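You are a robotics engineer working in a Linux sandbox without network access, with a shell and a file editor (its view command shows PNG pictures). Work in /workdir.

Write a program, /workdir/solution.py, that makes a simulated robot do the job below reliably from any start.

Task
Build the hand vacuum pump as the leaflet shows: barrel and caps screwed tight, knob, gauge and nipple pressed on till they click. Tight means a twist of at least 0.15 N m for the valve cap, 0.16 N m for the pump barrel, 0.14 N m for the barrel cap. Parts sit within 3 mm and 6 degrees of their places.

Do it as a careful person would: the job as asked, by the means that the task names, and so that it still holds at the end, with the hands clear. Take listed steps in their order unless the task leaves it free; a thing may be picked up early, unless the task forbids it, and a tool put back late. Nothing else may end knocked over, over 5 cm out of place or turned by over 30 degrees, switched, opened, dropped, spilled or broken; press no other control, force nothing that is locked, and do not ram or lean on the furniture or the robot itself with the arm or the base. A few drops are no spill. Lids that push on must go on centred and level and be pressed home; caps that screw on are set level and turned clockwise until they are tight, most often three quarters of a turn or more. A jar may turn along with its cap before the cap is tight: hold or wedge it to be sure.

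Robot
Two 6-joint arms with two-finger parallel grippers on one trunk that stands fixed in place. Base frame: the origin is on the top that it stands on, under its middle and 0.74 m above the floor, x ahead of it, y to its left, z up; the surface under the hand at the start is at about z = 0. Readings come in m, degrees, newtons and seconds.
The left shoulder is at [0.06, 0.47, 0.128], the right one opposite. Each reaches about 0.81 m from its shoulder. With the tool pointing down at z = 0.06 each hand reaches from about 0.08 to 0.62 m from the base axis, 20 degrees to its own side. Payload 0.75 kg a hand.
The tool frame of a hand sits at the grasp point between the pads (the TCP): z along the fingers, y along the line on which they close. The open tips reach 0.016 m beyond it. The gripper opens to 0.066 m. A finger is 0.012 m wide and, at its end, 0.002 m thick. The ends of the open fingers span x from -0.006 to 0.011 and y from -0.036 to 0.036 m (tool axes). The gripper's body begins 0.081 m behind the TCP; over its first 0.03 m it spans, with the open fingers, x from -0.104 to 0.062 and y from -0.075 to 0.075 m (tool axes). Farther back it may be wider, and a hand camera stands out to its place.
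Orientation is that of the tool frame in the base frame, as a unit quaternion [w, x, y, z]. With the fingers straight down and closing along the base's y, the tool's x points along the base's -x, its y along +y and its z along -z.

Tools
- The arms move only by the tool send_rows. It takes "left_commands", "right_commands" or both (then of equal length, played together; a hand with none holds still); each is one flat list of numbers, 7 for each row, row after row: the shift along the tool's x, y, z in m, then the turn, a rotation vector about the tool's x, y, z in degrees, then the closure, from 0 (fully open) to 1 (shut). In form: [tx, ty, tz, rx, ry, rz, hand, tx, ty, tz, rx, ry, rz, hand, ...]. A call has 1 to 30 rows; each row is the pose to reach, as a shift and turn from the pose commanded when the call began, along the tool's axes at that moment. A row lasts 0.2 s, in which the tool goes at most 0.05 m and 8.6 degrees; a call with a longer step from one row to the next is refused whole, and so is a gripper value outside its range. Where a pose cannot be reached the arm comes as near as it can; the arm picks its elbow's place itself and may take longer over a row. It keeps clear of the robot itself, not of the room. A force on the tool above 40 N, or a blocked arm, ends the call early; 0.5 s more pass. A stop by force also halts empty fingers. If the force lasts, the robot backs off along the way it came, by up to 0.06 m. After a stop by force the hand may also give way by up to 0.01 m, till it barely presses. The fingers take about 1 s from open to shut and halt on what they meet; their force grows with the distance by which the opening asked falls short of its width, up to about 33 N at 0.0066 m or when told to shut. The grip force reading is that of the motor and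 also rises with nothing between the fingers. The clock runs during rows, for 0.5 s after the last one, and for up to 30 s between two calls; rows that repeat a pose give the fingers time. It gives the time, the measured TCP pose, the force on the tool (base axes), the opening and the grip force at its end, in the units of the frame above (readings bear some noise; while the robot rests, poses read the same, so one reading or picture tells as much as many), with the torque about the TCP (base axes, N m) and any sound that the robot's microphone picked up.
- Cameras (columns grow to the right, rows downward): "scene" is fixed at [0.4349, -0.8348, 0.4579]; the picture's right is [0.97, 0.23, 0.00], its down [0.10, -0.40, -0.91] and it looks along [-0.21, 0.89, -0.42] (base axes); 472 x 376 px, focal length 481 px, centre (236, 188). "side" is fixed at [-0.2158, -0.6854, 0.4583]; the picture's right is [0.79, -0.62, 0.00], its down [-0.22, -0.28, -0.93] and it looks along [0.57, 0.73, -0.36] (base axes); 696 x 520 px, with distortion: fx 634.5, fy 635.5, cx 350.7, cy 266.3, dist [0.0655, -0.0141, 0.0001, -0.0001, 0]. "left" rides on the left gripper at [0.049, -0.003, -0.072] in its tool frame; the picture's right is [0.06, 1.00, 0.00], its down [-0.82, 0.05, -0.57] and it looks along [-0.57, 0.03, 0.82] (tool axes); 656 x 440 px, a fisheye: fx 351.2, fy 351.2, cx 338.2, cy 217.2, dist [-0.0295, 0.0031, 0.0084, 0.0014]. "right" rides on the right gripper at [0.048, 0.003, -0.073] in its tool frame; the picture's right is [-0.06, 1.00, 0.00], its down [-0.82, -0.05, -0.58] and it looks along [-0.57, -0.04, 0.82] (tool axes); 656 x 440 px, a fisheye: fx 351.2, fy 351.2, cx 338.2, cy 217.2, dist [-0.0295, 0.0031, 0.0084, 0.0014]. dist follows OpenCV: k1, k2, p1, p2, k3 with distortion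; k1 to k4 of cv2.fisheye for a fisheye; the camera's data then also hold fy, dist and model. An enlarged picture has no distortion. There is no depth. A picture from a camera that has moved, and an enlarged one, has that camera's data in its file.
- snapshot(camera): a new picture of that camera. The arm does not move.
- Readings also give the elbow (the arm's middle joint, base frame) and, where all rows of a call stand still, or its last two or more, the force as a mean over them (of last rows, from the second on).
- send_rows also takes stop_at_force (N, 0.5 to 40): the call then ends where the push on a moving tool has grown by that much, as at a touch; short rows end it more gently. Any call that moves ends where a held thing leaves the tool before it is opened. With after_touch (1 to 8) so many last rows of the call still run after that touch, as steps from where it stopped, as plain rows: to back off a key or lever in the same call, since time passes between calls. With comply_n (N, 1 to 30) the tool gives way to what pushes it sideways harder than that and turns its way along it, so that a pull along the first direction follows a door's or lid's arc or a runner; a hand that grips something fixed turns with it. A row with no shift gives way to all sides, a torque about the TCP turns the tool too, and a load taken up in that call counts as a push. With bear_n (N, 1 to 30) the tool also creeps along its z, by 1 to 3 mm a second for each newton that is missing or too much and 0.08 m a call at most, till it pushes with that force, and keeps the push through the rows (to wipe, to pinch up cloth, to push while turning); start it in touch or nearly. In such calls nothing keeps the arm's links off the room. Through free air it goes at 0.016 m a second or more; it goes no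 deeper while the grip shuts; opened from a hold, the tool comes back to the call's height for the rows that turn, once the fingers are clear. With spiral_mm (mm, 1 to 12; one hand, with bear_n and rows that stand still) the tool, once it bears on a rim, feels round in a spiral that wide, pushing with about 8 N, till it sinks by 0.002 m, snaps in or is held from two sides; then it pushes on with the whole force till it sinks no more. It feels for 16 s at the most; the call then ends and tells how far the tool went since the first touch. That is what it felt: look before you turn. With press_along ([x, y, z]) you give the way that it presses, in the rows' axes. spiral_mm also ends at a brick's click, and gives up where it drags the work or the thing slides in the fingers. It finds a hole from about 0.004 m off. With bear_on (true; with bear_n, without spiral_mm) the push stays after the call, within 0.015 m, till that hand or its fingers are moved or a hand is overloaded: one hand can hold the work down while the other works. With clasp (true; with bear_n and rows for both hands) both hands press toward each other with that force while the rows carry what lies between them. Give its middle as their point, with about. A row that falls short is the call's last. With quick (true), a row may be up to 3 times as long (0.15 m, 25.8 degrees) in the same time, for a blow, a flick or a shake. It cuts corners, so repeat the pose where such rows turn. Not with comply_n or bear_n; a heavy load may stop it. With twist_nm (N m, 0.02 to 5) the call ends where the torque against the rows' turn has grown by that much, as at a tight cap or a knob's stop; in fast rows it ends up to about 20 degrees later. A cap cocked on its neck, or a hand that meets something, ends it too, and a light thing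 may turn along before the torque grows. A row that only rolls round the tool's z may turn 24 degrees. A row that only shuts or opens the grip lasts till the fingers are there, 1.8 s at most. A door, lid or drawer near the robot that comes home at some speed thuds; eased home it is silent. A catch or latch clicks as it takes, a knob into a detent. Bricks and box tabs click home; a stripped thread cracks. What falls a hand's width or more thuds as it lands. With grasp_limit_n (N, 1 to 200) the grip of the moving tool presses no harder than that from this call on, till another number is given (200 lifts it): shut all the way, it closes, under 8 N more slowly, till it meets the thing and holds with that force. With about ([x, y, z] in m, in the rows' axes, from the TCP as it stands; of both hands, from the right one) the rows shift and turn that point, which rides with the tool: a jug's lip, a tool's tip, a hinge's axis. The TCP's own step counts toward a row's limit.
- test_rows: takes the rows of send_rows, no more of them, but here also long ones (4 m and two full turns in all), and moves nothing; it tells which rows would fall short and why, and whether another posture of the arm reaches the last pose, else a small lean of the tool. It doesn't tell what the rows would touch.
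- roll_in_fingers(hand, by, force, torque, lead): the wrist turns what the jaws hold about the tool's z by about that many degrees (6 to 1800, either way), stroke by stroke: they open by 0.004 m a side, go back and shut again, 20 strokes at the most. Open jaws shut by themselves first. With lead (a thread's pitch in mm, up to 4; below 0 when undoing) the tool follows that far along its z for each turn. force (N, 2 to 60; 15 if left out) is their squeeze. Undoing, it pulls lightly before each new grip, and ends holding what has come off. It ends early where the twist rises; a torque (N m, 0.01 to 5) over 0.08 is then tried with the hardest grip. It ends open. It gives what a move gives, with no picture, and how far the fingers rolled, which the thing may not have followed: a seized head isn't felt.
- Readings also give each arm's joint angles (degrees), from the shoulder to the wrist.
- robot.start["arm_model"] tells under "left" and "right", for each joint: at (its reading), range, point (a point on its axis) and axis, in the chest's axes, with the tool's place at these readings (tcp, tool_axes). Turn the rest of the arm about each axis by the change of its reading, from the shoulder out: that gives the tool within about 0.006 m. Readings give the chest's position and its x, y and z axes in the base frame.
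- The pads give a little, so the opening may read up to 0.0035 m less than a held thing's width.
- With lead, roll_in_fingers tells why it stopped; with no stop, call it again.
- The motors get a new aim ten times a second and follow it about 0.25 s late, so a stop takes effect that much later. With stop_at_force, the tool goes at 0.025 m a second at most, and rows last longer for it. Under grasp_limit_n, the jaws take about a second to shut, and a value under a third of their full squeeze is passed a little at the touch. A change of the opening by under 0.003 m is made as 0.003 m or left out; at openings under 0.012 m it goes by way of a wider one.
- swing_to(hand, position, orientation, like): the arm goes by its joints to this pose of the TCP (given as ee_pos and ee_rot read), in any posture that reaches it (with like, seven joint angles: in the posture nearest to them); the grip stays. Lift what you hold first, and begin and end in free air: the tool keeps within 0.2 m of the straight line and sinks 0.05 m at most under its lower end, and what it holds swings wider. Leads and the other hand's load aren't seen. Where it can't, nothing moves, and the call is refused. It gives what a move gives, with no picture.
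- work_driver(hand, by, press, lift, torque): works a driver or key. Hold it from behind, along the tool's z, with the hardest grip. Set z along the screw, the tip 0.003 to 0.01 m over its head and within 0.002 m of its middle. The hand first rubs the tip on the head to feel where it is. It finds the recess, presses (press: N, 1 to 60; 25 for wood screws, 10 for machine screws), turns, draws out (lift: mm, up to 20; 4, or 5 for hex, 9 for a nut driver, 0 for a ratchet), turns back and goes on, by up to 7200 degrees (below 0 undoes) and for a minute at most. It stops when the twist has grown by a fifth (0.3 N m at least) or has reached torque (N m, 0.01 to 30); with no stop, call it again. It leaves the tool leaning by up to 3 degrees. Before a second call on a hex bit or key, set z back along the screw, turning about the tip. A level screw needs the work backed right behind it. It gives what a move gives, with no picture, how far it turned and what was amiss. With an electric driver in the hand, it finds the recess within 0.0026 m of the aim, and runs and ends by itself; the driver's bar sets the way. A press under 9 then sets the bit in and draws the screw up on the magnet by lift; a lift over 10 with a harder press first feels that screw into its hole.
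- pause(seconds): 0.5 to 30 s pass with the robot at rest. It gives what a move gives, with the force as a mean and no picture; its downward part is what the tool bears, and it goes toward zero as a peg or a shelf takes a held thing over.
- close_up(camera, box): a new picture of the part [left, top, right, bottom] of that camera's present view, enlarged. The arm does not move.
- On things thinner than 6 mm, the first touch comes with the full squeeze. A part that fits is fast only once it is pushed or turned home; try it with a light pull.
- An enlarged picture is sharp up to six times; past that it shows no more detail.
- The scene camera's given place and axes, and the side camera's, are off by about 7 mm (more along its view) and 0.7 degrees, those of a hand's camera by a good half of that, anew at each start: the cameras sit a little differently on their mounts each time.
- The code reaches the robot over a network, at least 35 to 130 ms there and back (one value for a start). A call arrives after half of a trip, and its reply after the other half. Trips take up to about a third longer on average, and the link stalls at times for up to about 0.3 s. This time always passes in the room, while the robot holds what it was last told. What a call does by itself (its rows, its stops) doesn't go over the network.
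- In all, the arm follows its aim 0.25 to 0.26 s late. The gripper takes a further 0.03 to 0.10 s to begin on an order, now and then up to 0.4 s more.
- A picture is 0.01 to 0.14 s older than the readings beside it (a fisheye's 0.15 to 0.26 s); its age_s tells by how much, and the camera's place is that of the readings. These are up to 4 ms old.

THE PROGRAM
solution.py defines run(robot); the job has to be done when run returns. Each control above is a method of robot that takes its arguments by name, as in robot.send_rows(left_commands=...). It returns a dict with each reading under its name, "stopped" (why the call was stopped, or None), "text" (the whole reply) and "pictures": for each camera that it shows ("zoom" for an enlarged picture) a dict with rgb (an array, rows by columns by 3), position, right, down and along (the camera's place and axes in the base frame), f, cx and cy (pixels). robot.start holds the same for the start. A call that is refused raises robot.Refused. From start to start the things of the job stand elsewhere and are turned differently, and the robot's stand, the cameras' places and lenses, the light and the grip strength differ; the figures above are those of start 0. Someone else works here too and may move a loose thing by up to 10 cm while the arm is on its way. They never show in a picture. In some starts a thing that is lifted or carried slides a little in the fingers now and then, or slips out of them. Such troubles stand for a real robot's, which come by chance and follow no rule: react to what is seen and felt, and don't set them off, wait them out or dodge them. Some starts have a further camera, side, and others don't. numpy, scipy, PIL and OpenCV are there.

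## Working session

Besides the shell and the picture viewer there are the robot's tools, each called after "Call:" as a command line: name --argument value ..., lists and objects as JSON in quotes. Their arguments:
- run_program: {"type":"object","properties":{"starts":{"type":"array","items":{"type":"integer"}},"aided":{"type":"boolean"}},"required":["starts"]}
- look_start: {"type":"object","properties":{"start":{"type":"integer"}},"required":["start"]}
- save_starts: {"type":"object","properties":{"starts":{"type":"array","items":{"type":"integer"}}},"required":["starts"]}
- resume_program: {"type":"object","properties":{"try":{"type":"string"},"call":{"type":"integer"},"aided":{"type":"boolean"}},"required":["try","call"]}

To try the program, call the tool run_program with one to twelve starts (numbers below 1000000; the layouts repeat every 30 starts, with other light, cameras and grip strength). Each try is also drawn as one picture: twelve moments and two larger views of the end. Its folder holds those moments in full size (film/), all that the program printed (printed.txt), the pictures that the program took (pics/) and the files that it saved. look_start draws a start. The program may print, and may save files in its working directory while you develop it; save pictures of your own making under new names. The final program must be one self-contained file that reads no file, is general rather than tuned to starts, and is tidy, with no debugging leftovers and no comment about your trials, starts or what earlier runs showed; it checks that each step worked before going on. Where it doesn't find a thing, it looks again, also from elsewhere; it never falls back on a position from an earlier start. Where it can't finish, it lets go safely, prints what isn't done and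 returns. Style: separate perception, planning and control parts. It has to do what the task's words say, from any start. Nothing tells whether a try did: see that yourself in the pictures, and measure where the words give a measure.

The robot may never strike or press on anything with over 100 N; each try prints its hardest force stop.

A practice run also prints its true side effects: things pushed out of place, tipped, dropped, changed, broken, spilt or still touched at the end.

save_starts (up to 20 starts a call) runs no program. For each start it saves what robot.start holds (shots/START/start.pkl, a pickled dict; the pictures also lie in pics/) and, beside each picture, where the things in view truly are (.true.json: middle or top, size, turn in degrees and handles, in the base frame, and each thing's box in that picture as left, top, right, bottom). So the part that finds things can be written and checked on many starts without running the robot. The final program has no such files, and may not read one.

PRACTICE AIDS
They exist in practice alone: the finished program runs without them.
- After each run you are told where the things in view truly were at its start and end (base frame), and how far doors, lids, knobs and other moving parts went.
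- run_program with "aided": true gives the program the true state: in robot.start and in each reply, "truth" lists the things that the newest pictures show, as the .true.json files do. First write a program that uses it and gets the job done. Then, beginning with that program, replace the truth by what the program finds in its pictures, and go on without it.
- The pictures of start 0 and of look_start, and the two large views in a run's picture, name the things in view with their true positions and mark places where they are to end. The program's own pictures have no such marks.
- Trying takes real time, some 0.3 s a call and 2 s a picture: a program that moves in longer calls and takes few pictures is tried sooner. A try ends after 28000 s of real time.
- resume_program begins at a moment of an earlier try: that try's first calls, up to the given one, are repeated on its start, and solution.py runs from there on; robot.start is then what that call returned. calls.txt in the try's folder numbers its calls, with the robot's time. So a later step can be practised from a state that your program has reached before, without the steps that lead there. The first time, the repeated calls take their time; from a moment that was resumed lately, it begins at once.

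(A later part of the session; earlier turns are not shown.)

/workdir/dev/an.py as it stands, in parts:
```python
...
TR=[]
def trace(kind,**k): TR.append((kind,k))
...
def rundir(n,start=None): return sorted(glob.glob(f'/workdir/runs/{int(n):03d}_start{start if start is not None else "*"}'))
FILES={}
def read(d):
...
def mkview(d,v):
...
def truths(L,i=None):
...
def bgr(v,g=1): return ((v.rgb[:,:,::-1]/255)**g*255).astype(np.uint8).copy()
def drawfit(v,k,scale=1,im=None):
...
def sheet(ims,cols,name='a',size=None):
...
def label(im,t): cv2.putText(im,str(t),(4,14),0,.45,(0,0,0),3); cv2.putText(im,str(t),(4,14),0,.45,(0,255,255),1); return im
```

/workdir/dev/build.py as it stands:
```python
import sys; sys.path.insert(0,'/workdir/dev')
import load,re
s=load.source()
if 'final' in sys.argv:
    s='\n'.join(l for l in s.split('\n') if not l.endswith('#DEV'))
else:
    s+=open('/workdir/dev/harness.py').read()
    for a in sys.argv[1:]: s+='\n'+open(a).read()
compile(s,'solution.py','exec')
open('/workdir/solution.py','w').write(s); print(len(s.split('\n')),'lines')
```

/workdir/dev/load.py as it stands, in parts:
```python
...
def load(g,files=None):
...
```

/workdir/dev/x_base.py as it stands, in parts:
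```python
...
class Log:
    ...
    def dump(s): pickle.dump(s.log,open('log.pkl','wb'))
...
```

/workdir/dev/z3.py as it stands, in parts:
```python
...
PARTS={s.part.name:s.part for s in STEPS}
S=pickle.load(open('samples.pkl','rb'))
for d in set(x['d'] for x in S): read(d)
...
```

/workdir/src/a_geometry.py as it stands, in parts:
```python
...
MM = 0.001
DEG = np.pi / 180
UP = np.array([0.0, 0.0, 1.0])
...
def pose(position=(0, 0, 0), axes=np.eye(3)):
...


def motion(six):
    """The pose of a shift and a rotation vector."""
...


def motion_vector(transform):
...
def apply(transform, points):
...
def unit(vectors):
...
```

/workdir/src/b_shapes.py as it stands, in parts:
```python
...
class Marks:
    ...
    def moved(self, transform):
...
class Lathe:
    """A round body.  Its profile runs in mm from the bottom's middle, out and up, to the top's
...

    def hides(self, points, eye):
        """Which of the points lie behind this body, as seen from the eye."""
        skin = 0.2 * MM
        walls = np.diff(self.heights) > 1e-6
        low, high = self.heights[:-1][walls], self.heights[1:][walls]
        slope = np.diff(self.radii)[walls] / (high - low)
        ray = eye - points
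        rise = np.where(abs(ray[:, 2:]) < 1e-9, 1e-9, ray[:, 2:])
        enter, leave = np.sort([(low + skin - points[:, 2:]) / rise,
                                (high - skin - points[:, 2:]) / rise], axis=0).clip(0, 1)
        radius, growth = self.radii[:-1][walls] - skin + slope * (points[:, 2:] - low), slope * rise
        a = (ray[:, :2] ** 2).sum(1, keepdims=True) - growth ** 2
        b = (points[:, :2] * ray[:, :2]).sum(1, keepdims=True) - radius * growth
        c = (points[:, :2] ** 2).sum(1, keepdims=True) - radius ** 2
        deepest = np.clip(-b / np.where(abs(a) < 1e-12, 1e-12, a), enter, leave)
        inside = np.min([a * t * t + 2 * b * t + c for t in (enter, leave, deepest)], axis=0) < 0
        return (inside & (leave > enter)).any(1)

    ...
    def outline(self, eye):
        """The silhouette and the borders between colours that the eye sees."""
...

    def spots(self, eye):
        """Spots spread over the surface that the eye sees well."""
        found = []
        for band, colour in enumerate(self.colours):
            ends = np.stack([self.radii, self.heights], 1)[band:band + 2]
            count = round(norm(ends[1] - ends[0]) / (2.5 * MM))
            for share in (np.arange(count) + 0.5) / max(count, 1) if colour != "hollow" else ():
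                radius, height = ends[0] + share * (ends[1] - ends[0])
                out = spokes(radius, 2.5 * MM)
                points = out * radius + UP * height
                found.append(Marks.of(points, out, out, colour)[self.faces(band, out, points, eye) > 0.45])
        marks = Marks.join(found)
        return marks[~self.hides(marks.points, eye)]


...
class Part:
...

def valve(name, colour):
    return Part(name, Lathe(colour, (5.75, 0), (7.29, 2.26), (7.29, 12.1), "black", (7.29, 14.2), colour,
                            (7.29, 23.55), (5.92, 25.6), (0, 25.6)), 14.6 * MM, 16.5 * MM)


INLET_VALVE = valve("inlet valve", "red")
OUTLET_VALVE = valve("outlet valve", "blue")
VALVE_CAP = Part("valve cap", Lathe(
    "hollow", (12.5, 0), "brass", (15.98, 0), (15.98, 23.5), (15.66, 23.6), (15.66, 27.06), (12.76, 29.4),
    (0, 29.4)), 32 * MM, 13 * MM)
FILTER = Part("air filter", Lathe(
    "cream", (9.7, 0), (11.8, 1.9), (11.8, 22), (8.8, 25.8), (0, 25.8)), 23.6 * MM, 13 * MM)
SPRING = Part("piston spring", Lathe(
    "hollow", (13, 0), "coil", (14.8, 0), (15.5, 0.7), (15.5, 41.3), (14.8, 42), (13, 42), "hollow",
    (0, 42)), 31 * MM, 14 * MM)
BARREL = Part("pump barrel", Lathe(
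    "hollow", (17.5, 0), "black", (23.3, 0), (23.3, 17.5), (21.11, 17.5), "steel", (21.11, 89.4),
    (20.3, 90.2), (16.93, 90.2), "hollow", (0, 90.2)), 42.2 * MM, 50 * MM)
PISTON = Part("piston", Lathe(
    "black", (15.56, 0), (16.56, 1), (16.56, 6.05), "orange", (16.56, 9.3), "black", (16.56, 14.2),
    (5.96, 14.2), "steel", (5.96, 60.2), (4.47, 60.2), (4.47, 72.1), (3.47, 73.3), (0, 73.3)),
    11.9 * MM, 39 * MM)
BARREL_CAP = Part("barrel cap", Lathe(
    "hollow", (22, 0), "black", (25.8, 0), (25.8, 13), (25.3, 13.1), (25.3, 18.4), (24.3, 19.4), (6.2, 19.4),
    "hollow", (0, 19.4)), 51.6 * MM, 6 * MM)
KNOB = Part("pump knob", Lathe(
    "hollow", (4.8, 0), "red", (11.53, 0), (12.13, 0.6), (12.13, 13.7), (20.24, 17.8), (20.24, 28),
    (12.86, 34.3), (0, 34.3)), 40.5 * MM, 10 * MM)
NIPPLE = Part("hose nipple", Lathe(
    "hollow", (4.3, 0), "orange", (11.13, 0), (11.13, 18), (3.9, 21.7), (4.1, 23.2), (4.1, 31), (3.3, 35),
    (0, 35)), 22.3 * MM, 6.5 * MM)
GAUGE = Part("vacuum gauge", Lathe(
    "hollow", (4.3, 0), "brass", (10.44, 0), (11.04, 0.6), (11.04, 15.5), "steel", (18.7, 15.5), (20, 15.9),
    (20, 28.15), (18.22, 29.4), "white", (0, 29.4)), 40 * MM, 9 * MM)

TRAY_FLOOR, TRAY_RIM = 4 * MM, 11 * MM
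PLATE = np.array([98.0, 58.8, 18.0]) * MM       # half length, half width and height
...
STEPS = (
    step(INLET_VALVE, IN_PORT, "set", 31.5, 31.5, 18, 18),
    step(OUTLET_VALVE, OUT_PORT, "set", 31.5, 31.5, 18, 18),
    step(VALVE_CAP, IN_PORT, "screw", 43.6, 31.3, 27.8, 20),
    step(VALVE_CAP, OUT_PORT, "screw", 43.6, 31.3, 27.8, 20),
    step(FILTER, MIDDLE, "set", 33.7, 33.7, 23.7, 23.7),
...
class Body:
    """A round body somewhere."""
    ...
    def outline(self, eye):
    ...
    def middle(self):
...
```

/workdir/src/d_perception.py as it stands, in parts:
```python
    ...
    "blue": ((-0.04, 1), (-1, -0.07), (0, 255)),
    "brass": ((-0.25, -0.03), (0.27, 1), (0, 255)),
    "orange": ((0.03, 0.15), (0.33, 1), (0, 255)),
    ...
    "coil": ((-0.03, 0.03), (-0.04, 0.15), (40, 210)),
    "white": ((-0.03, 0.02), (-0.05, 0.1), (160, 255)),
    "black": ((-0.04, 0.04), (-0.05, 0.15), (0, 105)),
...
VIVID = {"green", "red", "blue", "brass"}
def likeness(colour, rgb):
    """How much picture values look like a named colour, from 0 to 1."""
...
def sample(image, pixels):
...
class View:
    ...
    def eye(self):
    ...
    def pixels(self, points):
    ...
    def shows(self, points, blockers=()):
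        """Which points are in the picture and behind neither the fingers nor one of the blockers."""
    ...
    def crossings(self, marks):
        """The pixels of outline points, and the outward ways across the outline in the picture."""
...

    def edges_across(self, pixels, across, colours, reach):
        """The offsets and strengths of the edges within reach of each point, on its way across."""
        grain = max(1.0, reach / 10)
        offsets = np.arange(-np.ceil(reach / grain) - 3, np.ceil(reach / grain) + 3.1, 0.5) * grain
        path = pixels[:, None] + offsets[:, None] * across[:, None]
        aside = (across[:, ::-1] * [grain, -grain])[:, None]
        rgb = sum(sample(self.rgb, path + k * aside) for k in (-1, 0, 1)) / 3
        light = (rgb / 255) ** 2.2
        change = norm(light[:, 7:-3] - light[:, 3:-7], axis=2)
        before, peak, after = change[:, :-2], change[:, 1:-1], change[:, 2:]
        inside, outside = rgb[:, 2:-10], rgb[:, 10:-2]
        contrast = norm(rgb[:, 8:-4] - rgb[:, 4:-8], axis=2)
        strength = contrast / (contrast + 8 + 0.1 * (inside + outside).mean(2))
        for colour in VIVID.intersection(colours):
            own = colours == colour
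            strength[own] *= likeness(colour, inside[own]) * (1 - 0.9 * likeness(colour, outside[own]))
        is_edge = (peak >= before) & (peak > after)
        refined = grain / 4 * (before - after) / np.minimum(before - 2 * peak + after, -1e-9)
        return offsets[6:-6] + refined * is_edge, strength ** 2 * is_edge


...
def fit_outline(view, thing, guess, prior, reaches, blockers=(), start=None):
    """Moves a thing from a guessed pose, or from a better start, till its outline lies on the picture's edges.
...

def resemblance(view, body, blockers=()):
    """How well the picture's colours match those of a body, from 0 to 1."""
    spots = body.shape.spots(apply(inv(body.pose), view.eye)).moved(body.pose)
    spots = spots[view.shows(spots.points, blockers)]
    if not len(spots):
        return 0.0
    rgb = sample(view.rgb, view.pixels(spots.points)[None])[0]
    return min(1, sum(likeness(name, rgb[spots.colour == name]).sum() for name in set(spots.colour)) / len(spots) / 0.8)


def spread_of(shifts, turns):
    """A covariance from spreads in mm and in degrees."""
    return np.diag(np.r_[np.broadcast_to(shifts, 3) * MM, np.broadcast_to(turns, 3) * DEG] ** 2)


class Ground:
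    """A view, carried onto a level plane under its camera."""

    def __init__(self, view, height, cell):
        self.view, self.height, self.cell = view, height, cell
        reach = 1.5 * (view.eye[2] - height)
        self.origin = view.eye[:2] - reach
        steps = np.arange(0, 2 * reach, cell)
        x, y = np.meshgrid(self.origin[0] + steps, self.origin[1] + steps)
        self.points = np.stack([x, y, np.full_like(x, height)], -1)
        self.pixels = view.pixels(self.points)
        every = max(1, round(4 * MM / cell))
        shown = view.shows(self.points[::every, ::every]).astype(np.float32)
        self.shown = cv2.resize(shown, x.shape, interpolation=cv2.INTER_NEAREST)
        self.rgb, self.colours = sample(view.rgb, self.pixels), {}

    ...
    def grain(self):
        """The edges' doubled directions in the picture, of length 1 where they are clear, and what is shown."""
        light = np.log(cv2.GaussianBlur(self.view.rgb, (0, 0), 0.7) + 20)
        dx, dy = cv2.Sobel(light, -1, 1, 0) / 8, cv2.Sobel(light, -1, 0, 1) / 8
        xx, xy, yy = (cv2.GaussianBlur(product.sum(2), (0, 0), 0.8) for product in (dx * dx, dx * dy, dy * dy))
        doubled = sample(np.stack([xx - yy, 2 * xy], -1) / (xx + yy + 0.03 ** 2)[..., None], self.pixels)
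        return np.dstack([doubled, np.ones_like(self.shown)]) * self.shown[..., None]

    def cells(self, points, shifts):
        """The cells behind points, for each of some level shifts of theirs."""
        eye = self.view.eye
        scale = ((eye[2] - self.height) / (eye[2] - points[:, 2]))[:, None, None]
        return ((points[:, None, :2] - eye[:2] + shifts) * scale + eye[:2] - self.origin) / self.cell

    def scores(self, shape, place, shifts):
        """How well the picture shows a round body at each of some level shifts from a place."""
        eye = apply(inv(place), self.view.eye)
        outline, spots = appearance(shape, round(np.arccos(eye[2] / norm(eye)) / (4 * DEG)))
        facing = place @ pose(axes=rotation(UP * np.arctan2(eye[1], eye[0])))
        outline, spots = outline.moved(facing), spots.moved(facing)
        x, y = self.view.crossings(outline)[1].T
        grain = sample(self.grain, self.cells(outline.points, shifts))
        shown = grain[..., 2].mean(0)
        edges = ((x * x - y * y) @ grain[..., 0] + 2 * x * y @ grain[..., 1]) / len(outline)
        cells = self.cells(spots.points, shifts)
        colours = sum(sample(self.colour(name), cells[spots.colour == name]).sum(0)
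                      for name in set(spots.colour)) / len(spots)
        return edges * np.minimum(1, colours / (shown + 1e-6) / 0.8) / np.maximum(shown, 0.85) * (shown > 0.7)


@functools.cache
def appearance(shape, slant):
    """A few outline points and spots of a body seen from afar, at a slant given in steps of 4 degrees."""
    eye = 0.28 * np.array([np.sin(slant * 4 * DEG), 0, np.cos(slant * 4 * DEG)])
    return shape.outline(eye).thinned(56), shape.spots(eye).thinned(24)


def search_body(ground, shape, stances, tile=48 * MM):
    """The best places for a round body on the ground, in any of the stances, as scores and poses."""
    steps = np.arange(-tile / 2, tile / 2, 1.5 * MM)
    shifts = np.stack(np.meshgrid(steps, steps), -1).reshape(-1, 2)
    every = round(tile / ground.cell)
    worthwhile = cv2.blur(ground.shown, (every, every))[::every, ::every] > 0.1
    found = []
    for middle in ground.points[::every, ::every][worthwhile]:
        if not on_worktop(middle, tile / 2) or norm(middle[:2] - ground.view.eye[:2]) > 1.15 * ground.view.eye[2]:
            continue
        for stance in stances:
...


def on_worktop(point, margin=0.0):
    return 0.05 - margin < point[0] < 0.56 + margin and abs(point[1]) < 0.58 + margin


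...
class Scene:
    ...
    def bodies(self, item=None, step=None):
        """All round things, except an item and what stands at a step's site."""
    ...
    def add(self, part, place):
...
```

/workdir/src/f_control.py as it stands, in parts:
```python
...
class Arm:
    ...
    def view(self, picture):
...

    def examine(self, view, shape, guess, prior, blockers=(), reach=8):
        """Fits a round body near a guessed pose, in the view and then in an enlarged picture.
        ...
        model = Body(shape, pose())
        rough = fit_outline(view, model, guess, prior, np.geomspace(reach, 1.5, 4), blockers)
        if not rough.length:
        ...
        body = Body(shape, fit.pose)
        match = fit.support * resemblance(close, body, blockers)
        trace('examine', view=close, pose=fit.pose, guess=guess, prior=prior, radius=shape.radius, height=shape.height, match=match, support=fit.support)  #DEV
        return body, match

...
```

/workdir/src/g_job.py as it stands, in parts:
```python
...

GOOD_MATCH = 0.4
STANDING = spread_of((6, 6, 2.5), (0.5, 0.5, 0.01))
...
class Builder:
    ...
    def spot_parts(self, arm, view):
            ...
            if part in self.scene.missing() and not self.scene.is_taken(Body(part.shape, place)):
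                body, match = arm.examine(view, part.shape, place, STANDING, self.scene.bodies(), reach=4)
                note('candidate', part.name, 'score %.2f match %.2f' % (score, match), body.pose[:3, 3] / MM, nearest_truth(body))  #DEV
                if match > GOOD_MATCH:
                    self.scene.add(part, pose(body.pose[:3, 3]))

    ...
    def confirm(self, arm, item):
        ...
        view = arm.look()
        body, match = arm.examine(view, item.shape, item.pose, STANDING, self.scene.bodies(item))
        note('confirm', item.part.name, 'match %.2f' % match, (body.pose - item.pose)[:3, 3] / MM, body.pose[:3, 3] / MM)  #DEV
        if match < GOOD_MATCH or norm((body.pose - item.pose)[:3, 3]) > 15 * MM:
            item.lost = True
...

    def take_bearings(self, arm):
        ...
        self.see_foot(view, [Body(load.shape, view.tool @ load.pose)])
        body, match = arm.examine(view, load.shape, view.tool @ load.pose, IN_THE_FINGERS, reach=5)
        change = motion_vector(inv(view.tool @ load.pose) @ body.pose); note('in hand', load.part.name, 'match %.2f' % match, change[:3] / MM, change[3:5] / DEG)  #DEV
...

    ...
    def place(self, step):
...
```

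View /workdir/dev/img/a.png

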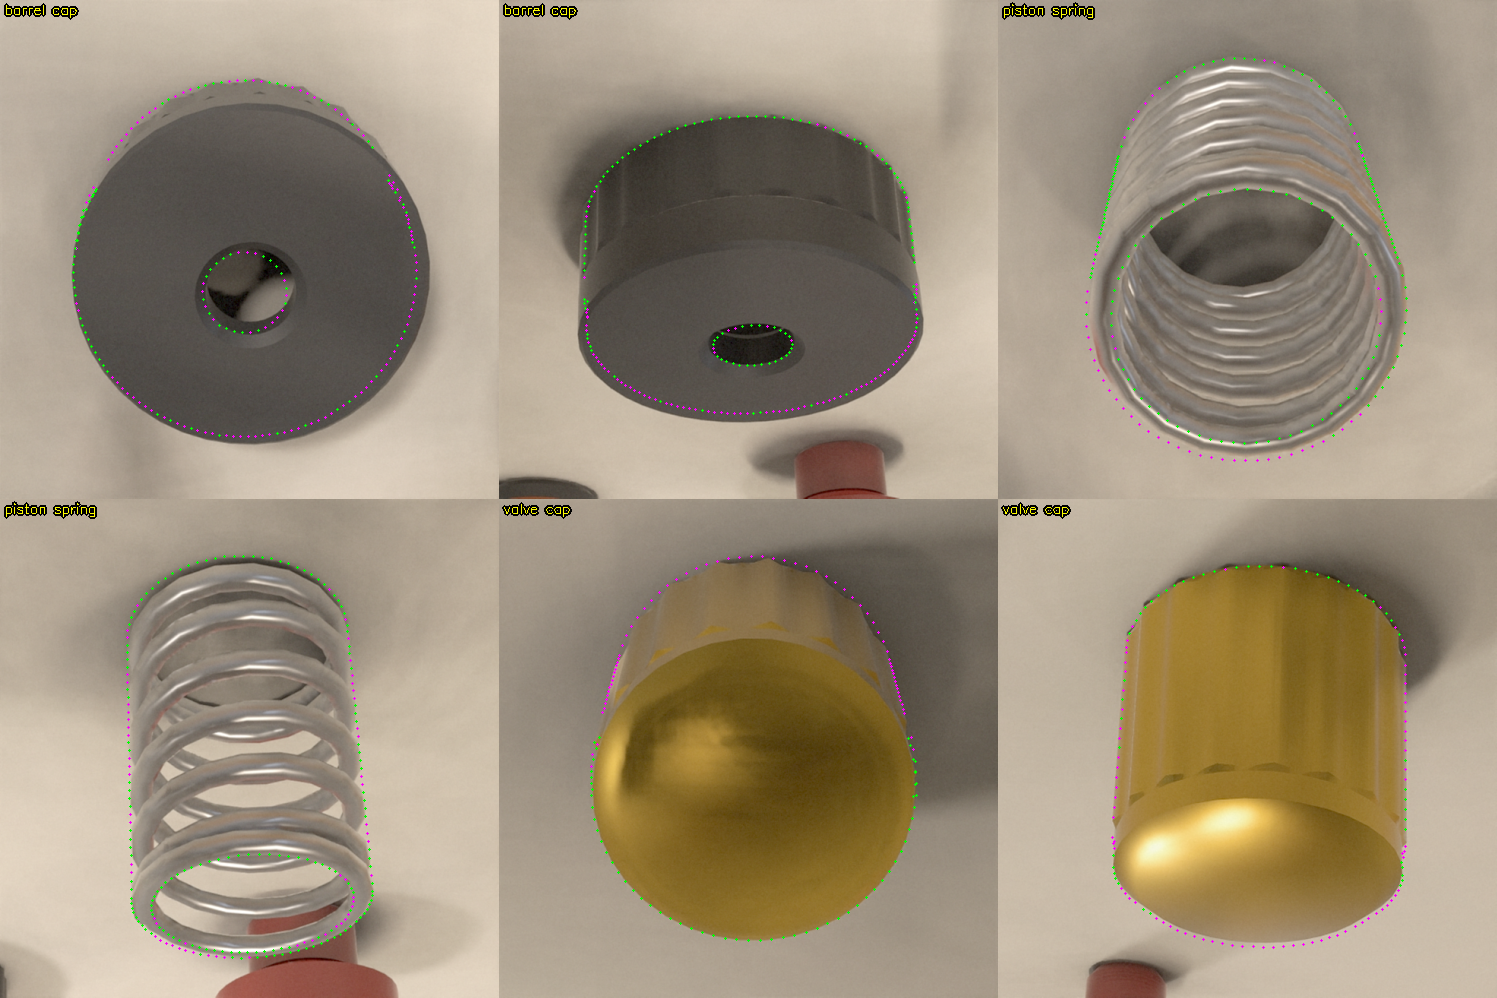

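```bash
cd /workdir/dev; cat > z4.py <<'E'
from an import *
import an
an.VIVID.clear()
S=pickle.load(open('samples.pkl','rb'))
for d in set(x['d'] for x in S): read(d)
P={
'valve':["red",(5.9,0),(7.5,2.3),(7.5,12.5),"black",(7.5,14.6),"red",(7.5,24.2),(6.1,26.2),(0,26.2)],
'valve cap':["hollow",(12.5,0),"brass",(15.9,0),(15.9,23.5),(15.66,23.6),(15.66,27.06),(12.76,28.2),(7,29.1),(0,29.4)],
'air filter':["cream",(9.7,0),(11.8,1.9),(11.8,22),(8.8,25.8),(0,25.8)],
'piston spring':["hollow",(13,0),"coil",(14.4,0),(15.1,0.9),(15.1,40.2),(14.6,41.1),(12.6,41.1),"hollow",(0,41.1)],
'pump barrel':["hollow",(17.5,0),"black",(23.3,0),(23.3,17.5),(21.11,17.5),"steel",(21.11,89.4),(20.3,90.2),(16.93,90.2),"hollow",(0,90.2)],
'piston':["black",(15.56,0),(16.56,1),(16.56,6.05),"orange",(16.56,9.3),"black",(16.56,14.2),(5.96,14.2),"steel",(5.96,60.2),(4.47,60.2),(4.47,72.1),(3.47,73.3),(0,73.3)],
'barrel cap':["hollow",(22,0),"black",(26.2,0),(26.2,13),(26.15,13.1),(26.15,19),(25.1,20),(7.8,20),"hollow",(0,20)],
'pump knob':["hollow",(4.8,0),"red",(11.53,0),(12.13,0.6),(12.13,13.7),(20.24,17.8),(20.24,28),(12.86,34.3),(0,34.3)],
'hose nipple':["hollow",(4.3,0),"orange",(11.13,0),(11.13,18),(3.9,21.7),(4.1,23.2),(4.1,31),(3.3,35),(0,35)],
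'vacuum gauge':["hollow",(4.3,0),"brass",(10.44,0),(11.04,0.6),(11.04,15.5),"steel",(18.7,15.5),(20,15.9),(20,28.15),(18.22,29.4),"white",(0,29.4)]}
for name in sys.argv[1].split(','):
    prof=P[name]; C=np.array([(0,0)]+[c for c in prof if not isinstance(c,str)],float)
    rs=sorted(set(C[:,0])-{0}); hs=sorted(set(C[:,1])-{0}); th0=np.array(rs+hs); th=th0.copy()
    A=np.zeros((len(C),2,len(th)))
    for i,(r,h) in enumerate(C):
        if r: A[i,0,rs.index(r)]=1
        if h: A[i,1,len(rs)+hs.index(h)]=1
    def build():
        c=iter((A@th)[1:]); return [e if isinstance(e,str) else tuple(np.round(next(c),2).tolist()) for e in prof]
    X=[dict(x) for x in S if (x['name']==name or name=='valve' and x['name'].endswith('let valve')) and x['support']>.35]
    for x in X:
        x['v']=mkview(x['d'],x['view']); ray=x['pose'][:3,3]-x['v'].eye; x['p0']=pose(x['v'].eye+ray*(x['z']-x['v'].eye[2])/ray[2]); x['p']=x['p0'].copy()
    pr=inv(spread_of((4,4,.8),(.35,.35,.01)))
    for reach in (1.5,1.2,1,.8,.6,.5,.5,.4,.4):
        sh=Lathe(*build()); H=np.eye(len(th))/.5**2; b=-(th-th0)/.5**2; keep=[]; cs=A@th*MM; sup=[]
        for x in X:
            v=x['v']; m=sh.outline(apply(inv(x['p']),v.eye)); m=m[v.shows(apply(x['p'],m.points))]; pl=m.moved(x['p']); px,ac=v.crossings(pl)
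            sl=np.stack([((v.pixels(pl.points+1e-5*a)-px)*ac).sum(1)/1e-5 for a in x['p'][:3,:3].T],1); J=np.hstack([sl,np.cross(m.points,sl)])
            rh=np.stack([norm(m.points[:,:2],axis=1),m.points[:,2]],1); d=np.diff(cs,axis=0); t=np.clip(((rh[:,None]-cs[:-1])*d).sum(2)/(d*d).sum(1),0,1); k=norm(rh[:,None]-cs[:-1]-t[...,None]*d,axis=2).argmin(1); t=t[np.arange(len(k)),k][:,None,None]
            D=A[k]*(1-t)+A[k+1]*t; out=unit(m.points*[1,1,0]); G=((sl*out).sum(1)[:,None]*D[:,0]+sl[:,2:]*D[:,1])*MM
            R=reach*MM*v.focus[0]/np.median(norm(pl.points-v.eye,axis=1)); off,st=v.edges_across(px,ac,m.colour,R); w=st*np.exp(-.5*(off/(R/2))**2); tot=w.sum(1); want=(w*off).sum(1)/(tot+1e-9); tr=tot/(tot+.05); W=tr/R**2; sup.append(tr.mean())
            Hp=J.T*W@J+pr; bp=J.T*W@want-pr@motion_vector(inv(x['p0'])@x['p']); K=J.T*W@G
            H+=G.T*W@G-K.T@inv(Hp)@K; b+=G.T*W@want-K.T@inv(Hp)@bp; keep.append((Hp,bp,K))
        dt=np.linalg.solve(H,b); th+=dt
        for x,(Hp,bp,K) in zip(X,keep): x['p']=x['p']@motion(np.linalg.solve(Hp,bp-K@dt))
    print(name,len(X),build(),'\n   dz',np.percentile([(x['p'][2,3]-x['z'])/MM for x in X],[10,50,90]),'sup',np.percentile(sup,[0,50]),flush=True)
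E
export OMP_NUM_THREADS=1; python3 z4.py "valve,valve cap,air filter,piston spring,pump barrel" > /tmp/o1 & python3 z4.py "piston,barrel cap,pump knob,hose nipple,vacuum gauge" > /tmp/o2; wait; cat /tmp/o1 /tmp/o2
```

```text
valve 19 ['red', (5.71, 0.0), (7.53, 2.39), (7.53, 12.11), 'black', (7.53, 14.45), 'red', (7.53, 24.17), (6.11, 26.33), (0.0, 26.33)] 
   dz [-0.39  0.03  0.36] sup [ 0.88  0.92]
valve cap 21 ['hollow', (12.5, 0.0), 'brass', (15.98, 0.0), (15.98, 23.92), (15.64, 23.6), (15.64, 26.74), (13.03, 28.59), (7.0, 29.1), (0.0, 29.4)] 
   dz [-0.78  0.16  0.97] sup [ 0.81  0.87]
air filter 11 ['cream', (9.7, 0.0), (11.81, 1.65), (11.81, 22.14), (9.03, 26.17), (0.0, 26.17)] 
   dz [-0.28  0.10  0.55] sup [ 0.49  0.79]
piston spring 12 ['hollow', (12.99, 0.0), 'coil', (13.68, 0.0), (14.87, 1.12), (14.87, 39.55), (14.62, 41.0), (12.78, 41.0), 'hollow', (0.0, 41.0)] 
   dz [-1.03  0.02  1.37] sup [ 0.77  0.82]
pump barrel 9 ['hollow', (17.5, 0.0), 'black', (23.47, 0.0), (23.47, 16.37), (21.21, 16.37), 'steel', (21.21, 89.13), (19.03, 90.32), (16.86, 90.32), 'hollow', (0.0, 90.32)] 
   dz [-0.79 -0.10  0.86] sup [ 0.74  0.80]
piston 12 ['black', (16.1, 0.0), (16.62, 2.28), (16.62, 5.91), 'orange', (16.62, 9.29), 'black', (16.62, 14.11), (5.98, 14.11), 'steel', (5.98, 59.75), (4.52, 59.75), (4.52, 71.67), (3.29, 73.4), (0.0, 73.4)] 
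   dz [-0.69  0.06  0.47] sup [ 0.46  0.88]
barrel cap 12 ['hollow', (22.0, 0.0), 'black', (25.99, 0.0), (25.99, 13.0), (26.26, 12.56), (26.26, 18.95), (25.44, 19.78), (8.26, 19.78), 'hollow', (0.0, 19.78)] 
   dz [-0.81  0.12  0.99] sup [ 0.81  0.87]
pump knob 12 ['hollow', (4.8, 0.0), 'red', (11.48, 0.0), (12.05, 0.53), (12.05, 13.7), (20.08, 17.93), (20.08, 28.16), (13.0, 34.19), (0.0, 34.19)] 
   dz [-0.62  0.01  0.54] sup [ 0.87  0.89]
hose nipple 11 ['hollow', (4.3, 0.0), 'orange', (11.04, 0.0), (11.04, 17.8), (4.11, 21.69), (4.17, 23.18), (4.17, 30.99), (3.19, 34.81), (0.0, 34.81)] 
   dz [-0.77  0.03  0.55] sup [ 0.54  0.86]
vacuum gauge 12 ['hollow', (4.3, 0.0), 'brass', (10.34, 0.0), (11.06, 0.71), (11.06, 15.5), 'steel', (18.72, 15.5), (19.97, 15.94), (19.97, 27.56), (18.28, 29.68), 'white', (0.0, 29.68)] 
   dz [-0.77  0.13  0.48] sup [ 0.74  0.83]
```

```bash
cd /workdir; python3 - <<'E'
p='src/b_shapes.py'; s=open(p).read()
a=s.index("def valve("); b=s.index("TRAY_FLOOR,")
s=s[:a]+'''def valve(name, colour):
    return Part(name, Lathe(colour, (5.7, 0), (7.53, 2.4), (7.53, 12.1), "black", (7.53, 14.45), colour,
                            (7.53, 24.2), (6.1, 26.3), (0, 26.3)), 15 * MM, 16.5 * MM)


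INLET_VALVE = valve("inlet valve", "red")
OUTLET_VALVE = valve("outlet valve", "blue")
VALVE_CAP = Part("valve cap", Lathe(
    "hollow", (12.5, 0), "brass", (15.98, 0), (15.98, 23.5), (15.64, 23.6), (15.64, 26.75), (13, 28.6), (7, 29.1),
    (0, 29.4)), 32 * MM, 13 * MM)
FILTER = Part("air filter", Lathe(
    "cream", (9.7, 0), (11.8, 1.65), (11.8, 22.1), (9, 26.2), (0, 26.2)), 23.6 * MM, 13 * MM)
SPRING = Part("piston spring", Lathe(
    "hollow", (13, 0), "coil", (13.7, 0), (14.9, 1.1), (14.9, 39.6), (14.6, 41), (12.8, 41), "hollow",
    (0, 41)), 31 * MM, 14 * MM)
BARREL = Part("pump barrel", Lathe(
    "hollow", (17.5, 0), "black", (23.45, 0), (23.45, 16.4), (21.2, 16.4), "steel", (21.2, 89.1),
    (19, 90.3), (16.86, 90.3), "hollow", (0, 90.3)), 42.4 * MM, 50 * MM)
PISTON = Part("piston", Lathe(
    "black", (16.1, 0), (16.62, 2.3), (16.62, 5.9), "orange", (16.62, 9.3), "black", (16.62, 14.1),
    (6, 14.1), "steel", (6, 59.8), (4.5, 59.8), (4.5, 71.7), (3.3, 73.4), (0, 73.4)), 12 * MM, 39 * MM)
BARREL_CAP = Part("barrel cap", Lathe(
    "hollow", (22, 0), "black", (26, 0), (26.26, 18.95), (25.45, 19.8), (8.25, 19.8), "hollow",
    (0, 19.8)), 52.4 * MM, 6 * MM)
KNOB = Part("pump knob", Lathe(
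    "hollow", (4.8, 0), "red", (11.5, 0), (12.05, 0.55), (12.05, 13.7), (20.08, 17.9), (20.08, 28.15),
    (13, 34.2), (0, 34.2)), 40 * MM, 10 * MM)
NIPPLE = Part("hose nipple", Lathe(
    "hollow", (4.3, 0), "orange", (11.04, 0), (11.04, 17.8), (4.15, 21.7), (4.15, 31), (3.2, 34.8),
    (0, 34.8)), 22 * MM, 6.5 * MM)
GAUGE = Part("vacuum gauge", Lathe(
    "hollow", (4.3, 0), "brass", (10.35, 0), (11.06, 0.7), (11.06, 15.5), "steel", (18.7, 15.5), (19.97, 15.9),
    (19.97, 27.6), (18.3, 29.7), "white", (0, 29.7)), 40 * MM, 9 * MM)

'''+s[b:]
open(p,'w').write(s)

p='src/d_perception.py'; s=open(p).read()
s=s.replace("        for colour in VIVID.intersection(colours):","        for colour in () if self.fisheye is None else VIVID.intersection(colours):")
s=s.replace('''    def edges_across(''','''    def grain(self, blur=0.7):
        """The edges' doubled directions in the picture, of length 1 where they are clear."""
        light = np.log(cv2.GaussianBlur(self.rgb, (0, 0), blur) + 20)
        dx, dy = cv2.Sobel(light, -1, 1, 0) / 8, cv2.Sobel(light, -1, 0, 1) / 8
        xx, xy, yy = (cv2.GaussianBlur(product.sum(2), (0, 0), blur) for product in (dx * dx, dx * dy, dy * dy))
        return np.stack([xx - yy, 2 * xy], -1) / (xx + yy + (0.021 / blur) ** 2)[..., None]

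    def edges_across(''')
a=s.index('''        """The edges' doubled directions in the picture, of length 1 where they are clear, and'''); b=s.index("    def cells(")
s=s[:a]+'''        """The view's grain and, as a third layer, what is shown."""
        return np.dstack([sample(self.view.grain(), self.pixels), np.ones_like(self.shown)]) * self.shown[..., None]

'''+s[b:]
a=s.index("def resemblance("); b=s.index("def spread_of(")
s=s[:a]+'''def resemblance(view, body, blockers=()):
    """How well the picture's edges and colours match those of a body, from 0 to 1."""
    outline, spots = (marks[view.shows(marks.points, blockers)] for marks in (body.outline(view.eye), body.spots(view.eye)))
    if len(outline) < 12 or not len(spots):
        return 0.0
    pixels, across = view.crossings(outline)
    x, y = across.T
    blur = max(0.7, 0.22 * MM * view.focus[0] / norm(body.middle - view.eye))
    edges = (sample(view.grain(blur), pixels[None])[0] * np.stack([x * x - y * y, 2 * x * y], 1)).sum(1).mean()
    rgb = sample(view.rgb, view.pixels(spots.points)[None])[0]
    colours = sum(likeness(name, rgb[spots.colour == name]).sum() for name in set(spots.colour)) / len(spots)
    trace('resemblance', edges=edges, colours=colours)  #DEV
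    return edges * min(1, colours / 0.7)


'''+s[b:]
open(p,'w').write(s)
p='src/b_shapes.py'; s=open(p).read()
s=s.replace('''    def hides(self, points, eye):
        back = inv(self.pose)''','''    def spots(self, eye):
        return self.shape.spots(apply(inv(self.pose), eye)).moved(self.pose)

    def hides(self, points, eye):
        back = inv(self.pose)''')
open(p,'w').write(s)
p='src/f_control.py'; s=open(p).read()
s=s.replace("match = fit.support * resemblance(","match = resemblance(")
open(p,'w').write(s)
E
cd dev; cat > z5.py <<'E'
from an import *
PARTS={s.part.name:s.part for s in STEPS}
R=[]
for d in rundir(25)[int(sys.argv[1])::2]:
    L,T=read(d)
    for kind,i,k in T:
        if kind!='examine': continue
        v=mkview(d,k['view']); mid=k['pose'][:3,3]+UP*k['height']/2; t=min(truths(L,i)+truths(L,i-1),key=lambda t:norm(np.array(t['centre'])-mid)); near=norm(np.array(t['centre'])-mid)<.015
        own=[p for p in PARTS.values() if abs(p.shape.height-k['height'])<.0012 and abs(p.shape.radius-k['radius'])<.0007]
        ps=own+([p for p in PARTS.values() if p not in own] if i%4==0 else [])
        for p in ps:
            g=pose(k['pose'][:3,3]*[1,1,0]+UP*.003); f=fit_outline(v,Body(p.shape,pose()),g,STANDING,(3,2,1.2,.7,.5)); TR.clear(); m=resemblance(v,Body(p.shape,f.pose))
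            if TR: R.append(dict(d=d,call=i,name=p.name,true=near and t['name']==p.name,at=t['name'] if near else '-',m=m,sup=f.support,**TR[-1][1]))
pickle.dump(R,open(f'match{sys.argv[1]}.pkl','wb'))
E
python3 z5.py 0 & python3 z5.py 1; wait; cat > z6.py <<'E'
from an import *
R=pickle.load(open('match0.pkl','rb'))+pickle.load(open('match1.pkl','rb'))
for n in {s.part.name:0 for s in STEPS}:
    t=sorted([r for r in R if r['name']==n and r['true']],key=lambda r:r['m']); f=sorted([r for r in R if r['name']==n and not r['true']],key=lambda r:-r['m'])
    g=lambda r:'%.2f(e%.2f c%.2f %s@%d)'%(r['m'],r['edges'],r['colours'],r['d'][-2:] if r['true'] else r['at'][-7:],r['call'])
    print(n,len(t),'med %.2f'%np.median([r['m'] for r in t]),*map(g,t[:2]),' | ',*map(g,f[:3]))
E
python3 z6.py
```

```text
inlet valve 15 med 0.93 0.00(e0.07 c0.00 38@105) 0.40(e0.43 c0.65 38@19)  |  0.09(e0.09 c1.00 mp knob@124) 0.08(e0.94 c0.06 t valve@111) 0.08(e0.94 c0.06 t valve@111)
outlet valve 16 med 0.91 0.00(e0.01 c0.00 38@108) 0.00(e0.09 c0.00 38@114)  |  0.08(e0.95 c0.06 t valve@112) 0.08(e0.93 c0.06 t valve@102) 0.08(e0.93 c0.06 t valve@102)
valve cap 32 med 0.91 0.39(e0.39 c0.86 49@24) 0.48(e0.92 c0.36 49@72)  |  0.00(e0.70 c0.00  spring@128) 0.00(e0.16 c0.00  filter@20) 0.00(e0.21 c0.00 -@28)
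air filter 16 med 0.80 0.06(e0.06 c0.89 38@93) 0.27(e0.27 c0.99 38@90)  |  0.40(e0.93 c0.30  spring@112) 0.33(e0.86 c0.27  spring@124) 0.22(e0.56 c0.27  spring@128)
piston spring 16 med 0.77 0.65(e0.65 c0.95 31@121) 0.66(e0.66 c0.99 49@109)  |  0.43(e0.43 c0.95 m gauge@152) 0.36(e0.36 c1.00 -@27) 0.35(e0.35 c1.00  filter@84)
pump barrel 13 med 0.85 0.79(e0.79 c0.97 38@167) 0.80(e0.80 c0.83 42@149)  |  0.52(e0.52 c0.86 m gauge@32) 0.49(e0.49 c1.00 lve cap@60) 0.44(e0.44 c0.95 m gauge@32)
piston 16 med 0.92 0.02(e0.03 c0.58 49@121) 0.90(e0.90 c0.84 31@130)  |  0.47(e0.47 c0.86  spring@124) 0.42(e0.42 c0.88  spring@112) 0.42(e0.42 c0.82 rel cap@148)
barrel cap 16 med 0.94 0.85(e0.85 c0.99 49@145) 0.90(e0.90 c0.98 31@163)  |  0.65(e0.65 c0.98  barrel@152) 0.60(e0.60 c0.92 t valve@108) 0.34(e0.34 c0.73  barrel@164)
pump knob 16 med 0.95 0.88(e0.88 c1.00 38@121) 0.88(e0.88 c1.00 31@139)  |  0.04(e0.16 c0.17 t valve@112) 0.02(e0.13 c0.09  nipple@76) 0.02(e0.93 c0.01 m gauge@160)
hose nipple 15 med 0.87 0.13(e0.15 c0.61 49@66) 0.37(e0.37 c0.78 49@19)  |  0.04(e0.07 c0.43 lve cap@72) 0.00(e0.21 c0.01 piston@140) 0.00(e0.15 c0.01 piston@140)
vacuum gauge 16 med 0.91 0.36(e0.92 c0.27 31@154) 0.70(e0.94 c0.52 49@151)  |  0.37(e0.37 c0.84 -@31) 0.28(e0.28 c0.98 -@26) 0.26(e0.28 c0.65  barrel@28)
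```

```bash
cd /workdir/dev; cat > z7.py <<'E'
from an import *
# usage: z7.py cols run:start:call ...
ims=[]; cols=int(sys.argv[1]); size=min(656,1400//cols); C={}
for a in sys.argv[2:]:
    n,s,c=a.split(':'); d=rundir(n,s)[0]; L,T=C[d]=C.get(d) or read(d); c=int(c)
    fits=[k for kind,i,k in T if kind=='fit' and k['view']['call']==c]
    if not fits: im=cv2.imread(FILES[d][c]); ims.append(label(cv2.resize(im,None,fx=size/im.shape[1],fy=size/im.shape[1],interpolation=cv2.INTER_AREA),a)); continue
    k=fits[-1]; v=mkview(d,k['view']); sc=size/v.size[0]; im=cv2.resize(bgr(v),None,fx=sc,fy=sc,interpolation=cv2.INTER_AREA)
    ev=max(1,len(k['pixels'])//(80 if v.fisheye is None else 200)); ims.append(label(drawfit(v,dict(pixels=k['pixels'][::ev],trust=k['trust'][::ev]),sc,im),'%s %.2f'%(a,k['trust'].mean())))
sheet(ims,cols)
E
python3 z7.py 5 25:38:{105,108,19,93,90} 25:49:{24,72,121,66} 25:31:154; grep -h "^\[\(19\|105\|108\|93\|90\|87\|102\)\]" ../runs/025_start38/notes.txt | cut -c1-150;  grep -h "^\[\(24\|121\|66\|19\)\]\|state" ../runs/025_start49/notes.txt | cut -c1-150
```

```text
[19] candidate inlet valve score 0.77 match 0.59 [ 310.78  183.21   10.78] TRUE inlet valve [ 3.00 -9.00  7.00] z 4 tilt 0
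[87] sample valve cap -20 0.88 [ 206.95  261.63    3.33] TRUE valve cap [-5.00 -0.00 -1.00] z 4 tilt 0
[90] sample air filter 0 0.40 [ 219.30  181.92    1.82] TRUE air filter [ -1.00 -10.00  -2.00] z 4 tilt 0
[93] sample air filter 38 0.29 [ 228.72  190.90    4.68] TRUE air filter [ 9.00 -1.00  1.00] z 4 tilt 0
[102] sample inlet valve 38 0.64 [ 303.52  196.60    6.42] TRUE inlet valve [-4.00  5.00  2.00] z 4 tilt 0
[105] sample inlet valve -20 0.00 [ 311.82  180.43    2.99] TRUE inlet valve [  4.00 -12.00  -1.00] z 4 tilt 0
[108] sample outlet valve 0 0.00 [ 404.79  181.83    3.43] TRUE outlet valve [  9.00 -10.00  -1.00] z 4 tilt 0
[15] state right [ 0.10  0.02 -0.03  0.74 -0.02 -2.98] [-4.01  1.86  2.26] [-0.27  0.10 -0.08] foot [ 311.57 -112.36] -75.35849863084489
[19] candidate hose nipple score 0.83 match 0.82 [438.84 188.38  -3.44] TRUE hose nipple [-1.00  7.00 -7.00] z 4 tilt 0
[24] candidate valve cap score 0.94 match 0.53 [136.00 137.70  -2.29] TRUE valve cap [-4.00  3.00 -3.00] z 0 tilt 0
[51] state left [ 1.08 -0.22  0.09 -3.16 -0.74  0.54] [ 2.42 -0.21  2.11] [ 0.46  0.33  0.01] foot [ 317.17 -116.85] -75.74947694586633
[66] sample hose nipple -20 0.33 [ 440.28  186.08    2.54] TRUE hose nipple [ 0.00  5.00 -1.00] z 4 tilt 0
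[121] sample piston -20 0.27 [ 443.40 -325.97    2.10] TRUE piston [-3.00  6.00 -2.00] z 4 tilt 0
```

View /workdir/dev/img/a.png

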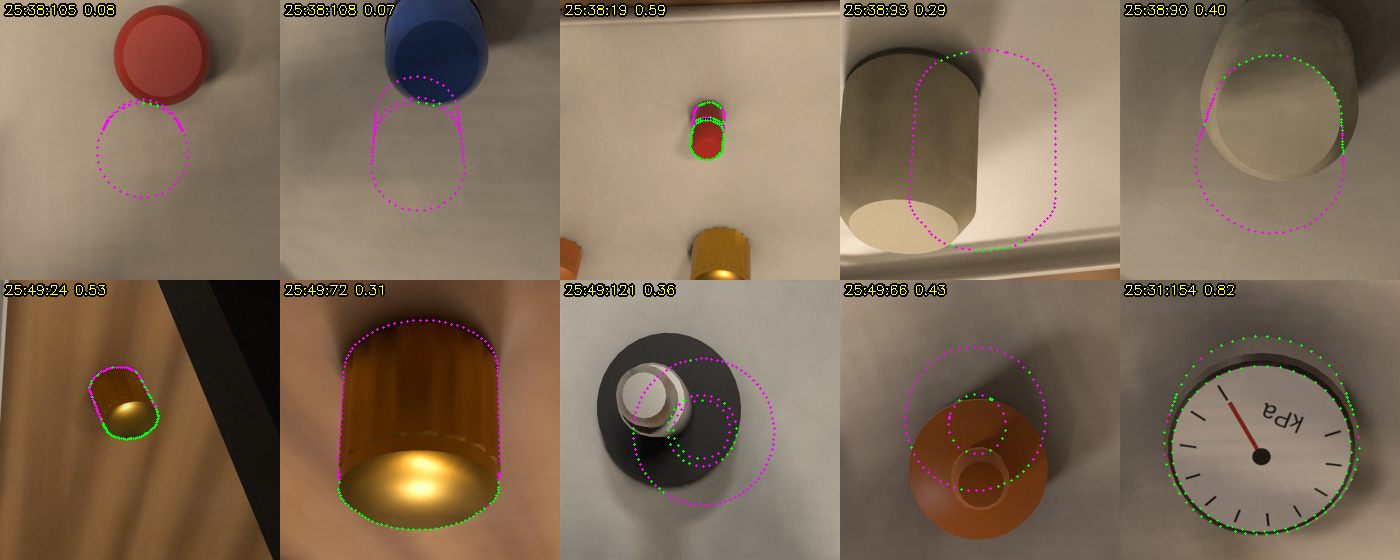

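```bash
cd /workdir; python3 - <<'E'
p='src/d_perception.py'; s=open(p).read()
s=s.replace('"brass": ((-0.25, -0.03), (0.27, 1), (0, 255))','"brass": ((-0.25, -0.03), (0.27, 1), (0, 255))').replace('(160, 255))','(120, 255))')
s=s.replace("    return edges * min(1, colours / 0.7)","    return edges * min(1, colours / 0.55)")
s=s.replace("appearance(shape, round(np.arccos(eye[2] / norm(eye)) / (4 * DEG)))","appearance(shape, round(np.arccos(eye[2] / norm(eye)) / (4 * DEG)), round(np.log(norm(eye)) / 0.1))")
s=s.replace('''def appearance(shape, slant):
    """A few outline points and spots of a body seen from afar, at a slant given in steps of 4 degrees."""
    eye = 0.28 * np.array''','''def appearance(shape, slant, distance):
    """A few outline points and spots of a body, at a slant in steps of 4 degrees and a distance in steps of 10 %."""
    eye = np.exp(0.1 * distance) * np.array''')
a=s.index("def search_body("); b=s.index("def on_worktop(")
s=s[:a]+'''def search_body(ground, shape, stances):
    """The best places for a round body on the ground, in any of the stances, as scores and poses."""
    every, eye = round(ground.TILE / ground.cell), ground.view.eye
    worthwhile = cv2.blur(ground.shown, (every, every))[::every, ::every] > 0.1
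    found = [ground.best_near(shape, pose(middle) @ stance) for middle in ground.points[::every, ::every][worthwhile]
             if on_worktop(middle, ground.TILE / 2) and norm(middle[:2] - eye[:2]) < 1.15 * eye[2]
             for stance in stances]
    return sorted(found, key=lambda entry: -entry[0])


'''+s[b:]
s=s.replace('''    """A view, carried onto a level plane under its camera."""
''','''    """A view, carried onto a level plane under its camera."""
    TILE = 48 * MM
    SHIFTS = np.stack(np.meshgrid(*[np.arange(-TILE / 2, TILE / 2, 1.5 * MM)] * 2), -1).reshape(-1, 2)
''')
s=s.replace('''    def cells(self, points, shifts):
        """The cells behind points, for each of some level shifts of theirs."""''','''    def cells(self, points):
        """The cells behind points, for each level shift of theirs."""''').replace("eye[:2] + shifts) * scale","eye[:2] + self.SHIFTS) * scale")
s=s.replace('''    def scores(self, shape, place, shifts):
        """How well the picture shows a round body at each of some level shifts from a place."""''','''    def best_near(self, shape, place):
        """The score and the pose with which the picture best shows a round body, shifted level from a place."""''')
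s=s.replace("self.cells(outline.points, shifts)","self.cells(outline.points)").replace("self.cells(spots.points, shifts)","self.cells(spots.points)")
s=s.replace('''        return edges * np.minimum(1, colours / (shown + 1e-6) / 0.8) / np.maximum(shown, 0.85) * (shown > 0.7)
''','''        scores = edges * np.minimum(1, colours / (shown + 1e-6) / 0.7) / np.maximum(shown, 0.85) * (shown > 0.6)
        return scores.max(), pose([*self.SHIFTS[scores.argmax()], 0]) @ place
''')
s=s.replace("reach = 1.5 * (view.eye[2] - height)","reach = max(0.3, 1.5 * (view.eye[2] - height))")
open(p,'w').write(s)
p='src/g_job.py'; s=open(p).read()
s=s.replace("GOOD_MATCH = 0.4","GOOD_MATCH = 0.55").replace("                if match > GOOD_MATCH:\n                    self.scene.add","                if match > GOOD_MATCH + 0.1:\n                    self.scene.add")
s=s.replace('''        body, match = arm.examine(view, item.shape, item.pose, STANDING, self.scene.bodies(item))
''','''        _, place = Ground(view, item.pose[2, 3], MM).best_near(item.shape, item.pose)
        body, match = arm.examine(view, item.shape, place, STANDING, self.scene.bodies(item))
''').replace("if match < GOOD_MATCH or norm((body.pose - item.pose)[:3, 3]) > 15 * MM:","if match < GOOD_MATCH:")
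s=s.replace(", reach=4)",")").replace(", reach=5)",")")
s=s.replace("self.scene.add(part, pose(body.pose[:3, 3]))","self.scene.add(part, place)")
open(p,'w').write(s)
p='src/f_control.py'; s=open(p).read()
s=s.replace("blockers=(), reach=8):","blockers=()):").replace("np.geomspace(reach, 1.5, 4)","(5, 3.5, 2.2, 1.5)")
open(p,'w').write(s)
E
cd dev; cat > mv.py <<'E'
from an import *
# where things changed in an aided run
for d in rundir(sys.argv[1],sys.argv[2] if len(sys.argv)>2 else None):
    L,T=read(d); last={}
    for i,(n,k,r) in enumerate(L):
        if 'left_ee_pos' in r: h=(r['left_ee_pos'],r['right_ee_pos'],r['time_s'])
        for t in (r.get('truth') or []) if r['pictures'] else []:
            if t['name']=='valve cap' or 'centre' not in t: continue
            if t['name'] in last and norm(np.array(t['centre'])-last[t['name']][0])>.004: print(d[-6:],t['name'],last[t['name']],'->',t['centre'],i,h)
            last[t['name']]=(t['centre'],i,h)
E
python3 mv.py 25 49; cd ..; python3 dev/build.py
```

```text
tart49 pump barrel ([0.446, -0.428, 0.049], 130, ([0.2775, 0.4568, 0.2583], [0.3708, -0.3187, 0.0718], 183.0)) -> [0.412, -0.383, 0.049] 132 ([0.2775, 0.4568, 0.2584], [0.4455, -0.4198, 0.1265], 185.4)
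1644 lines
```

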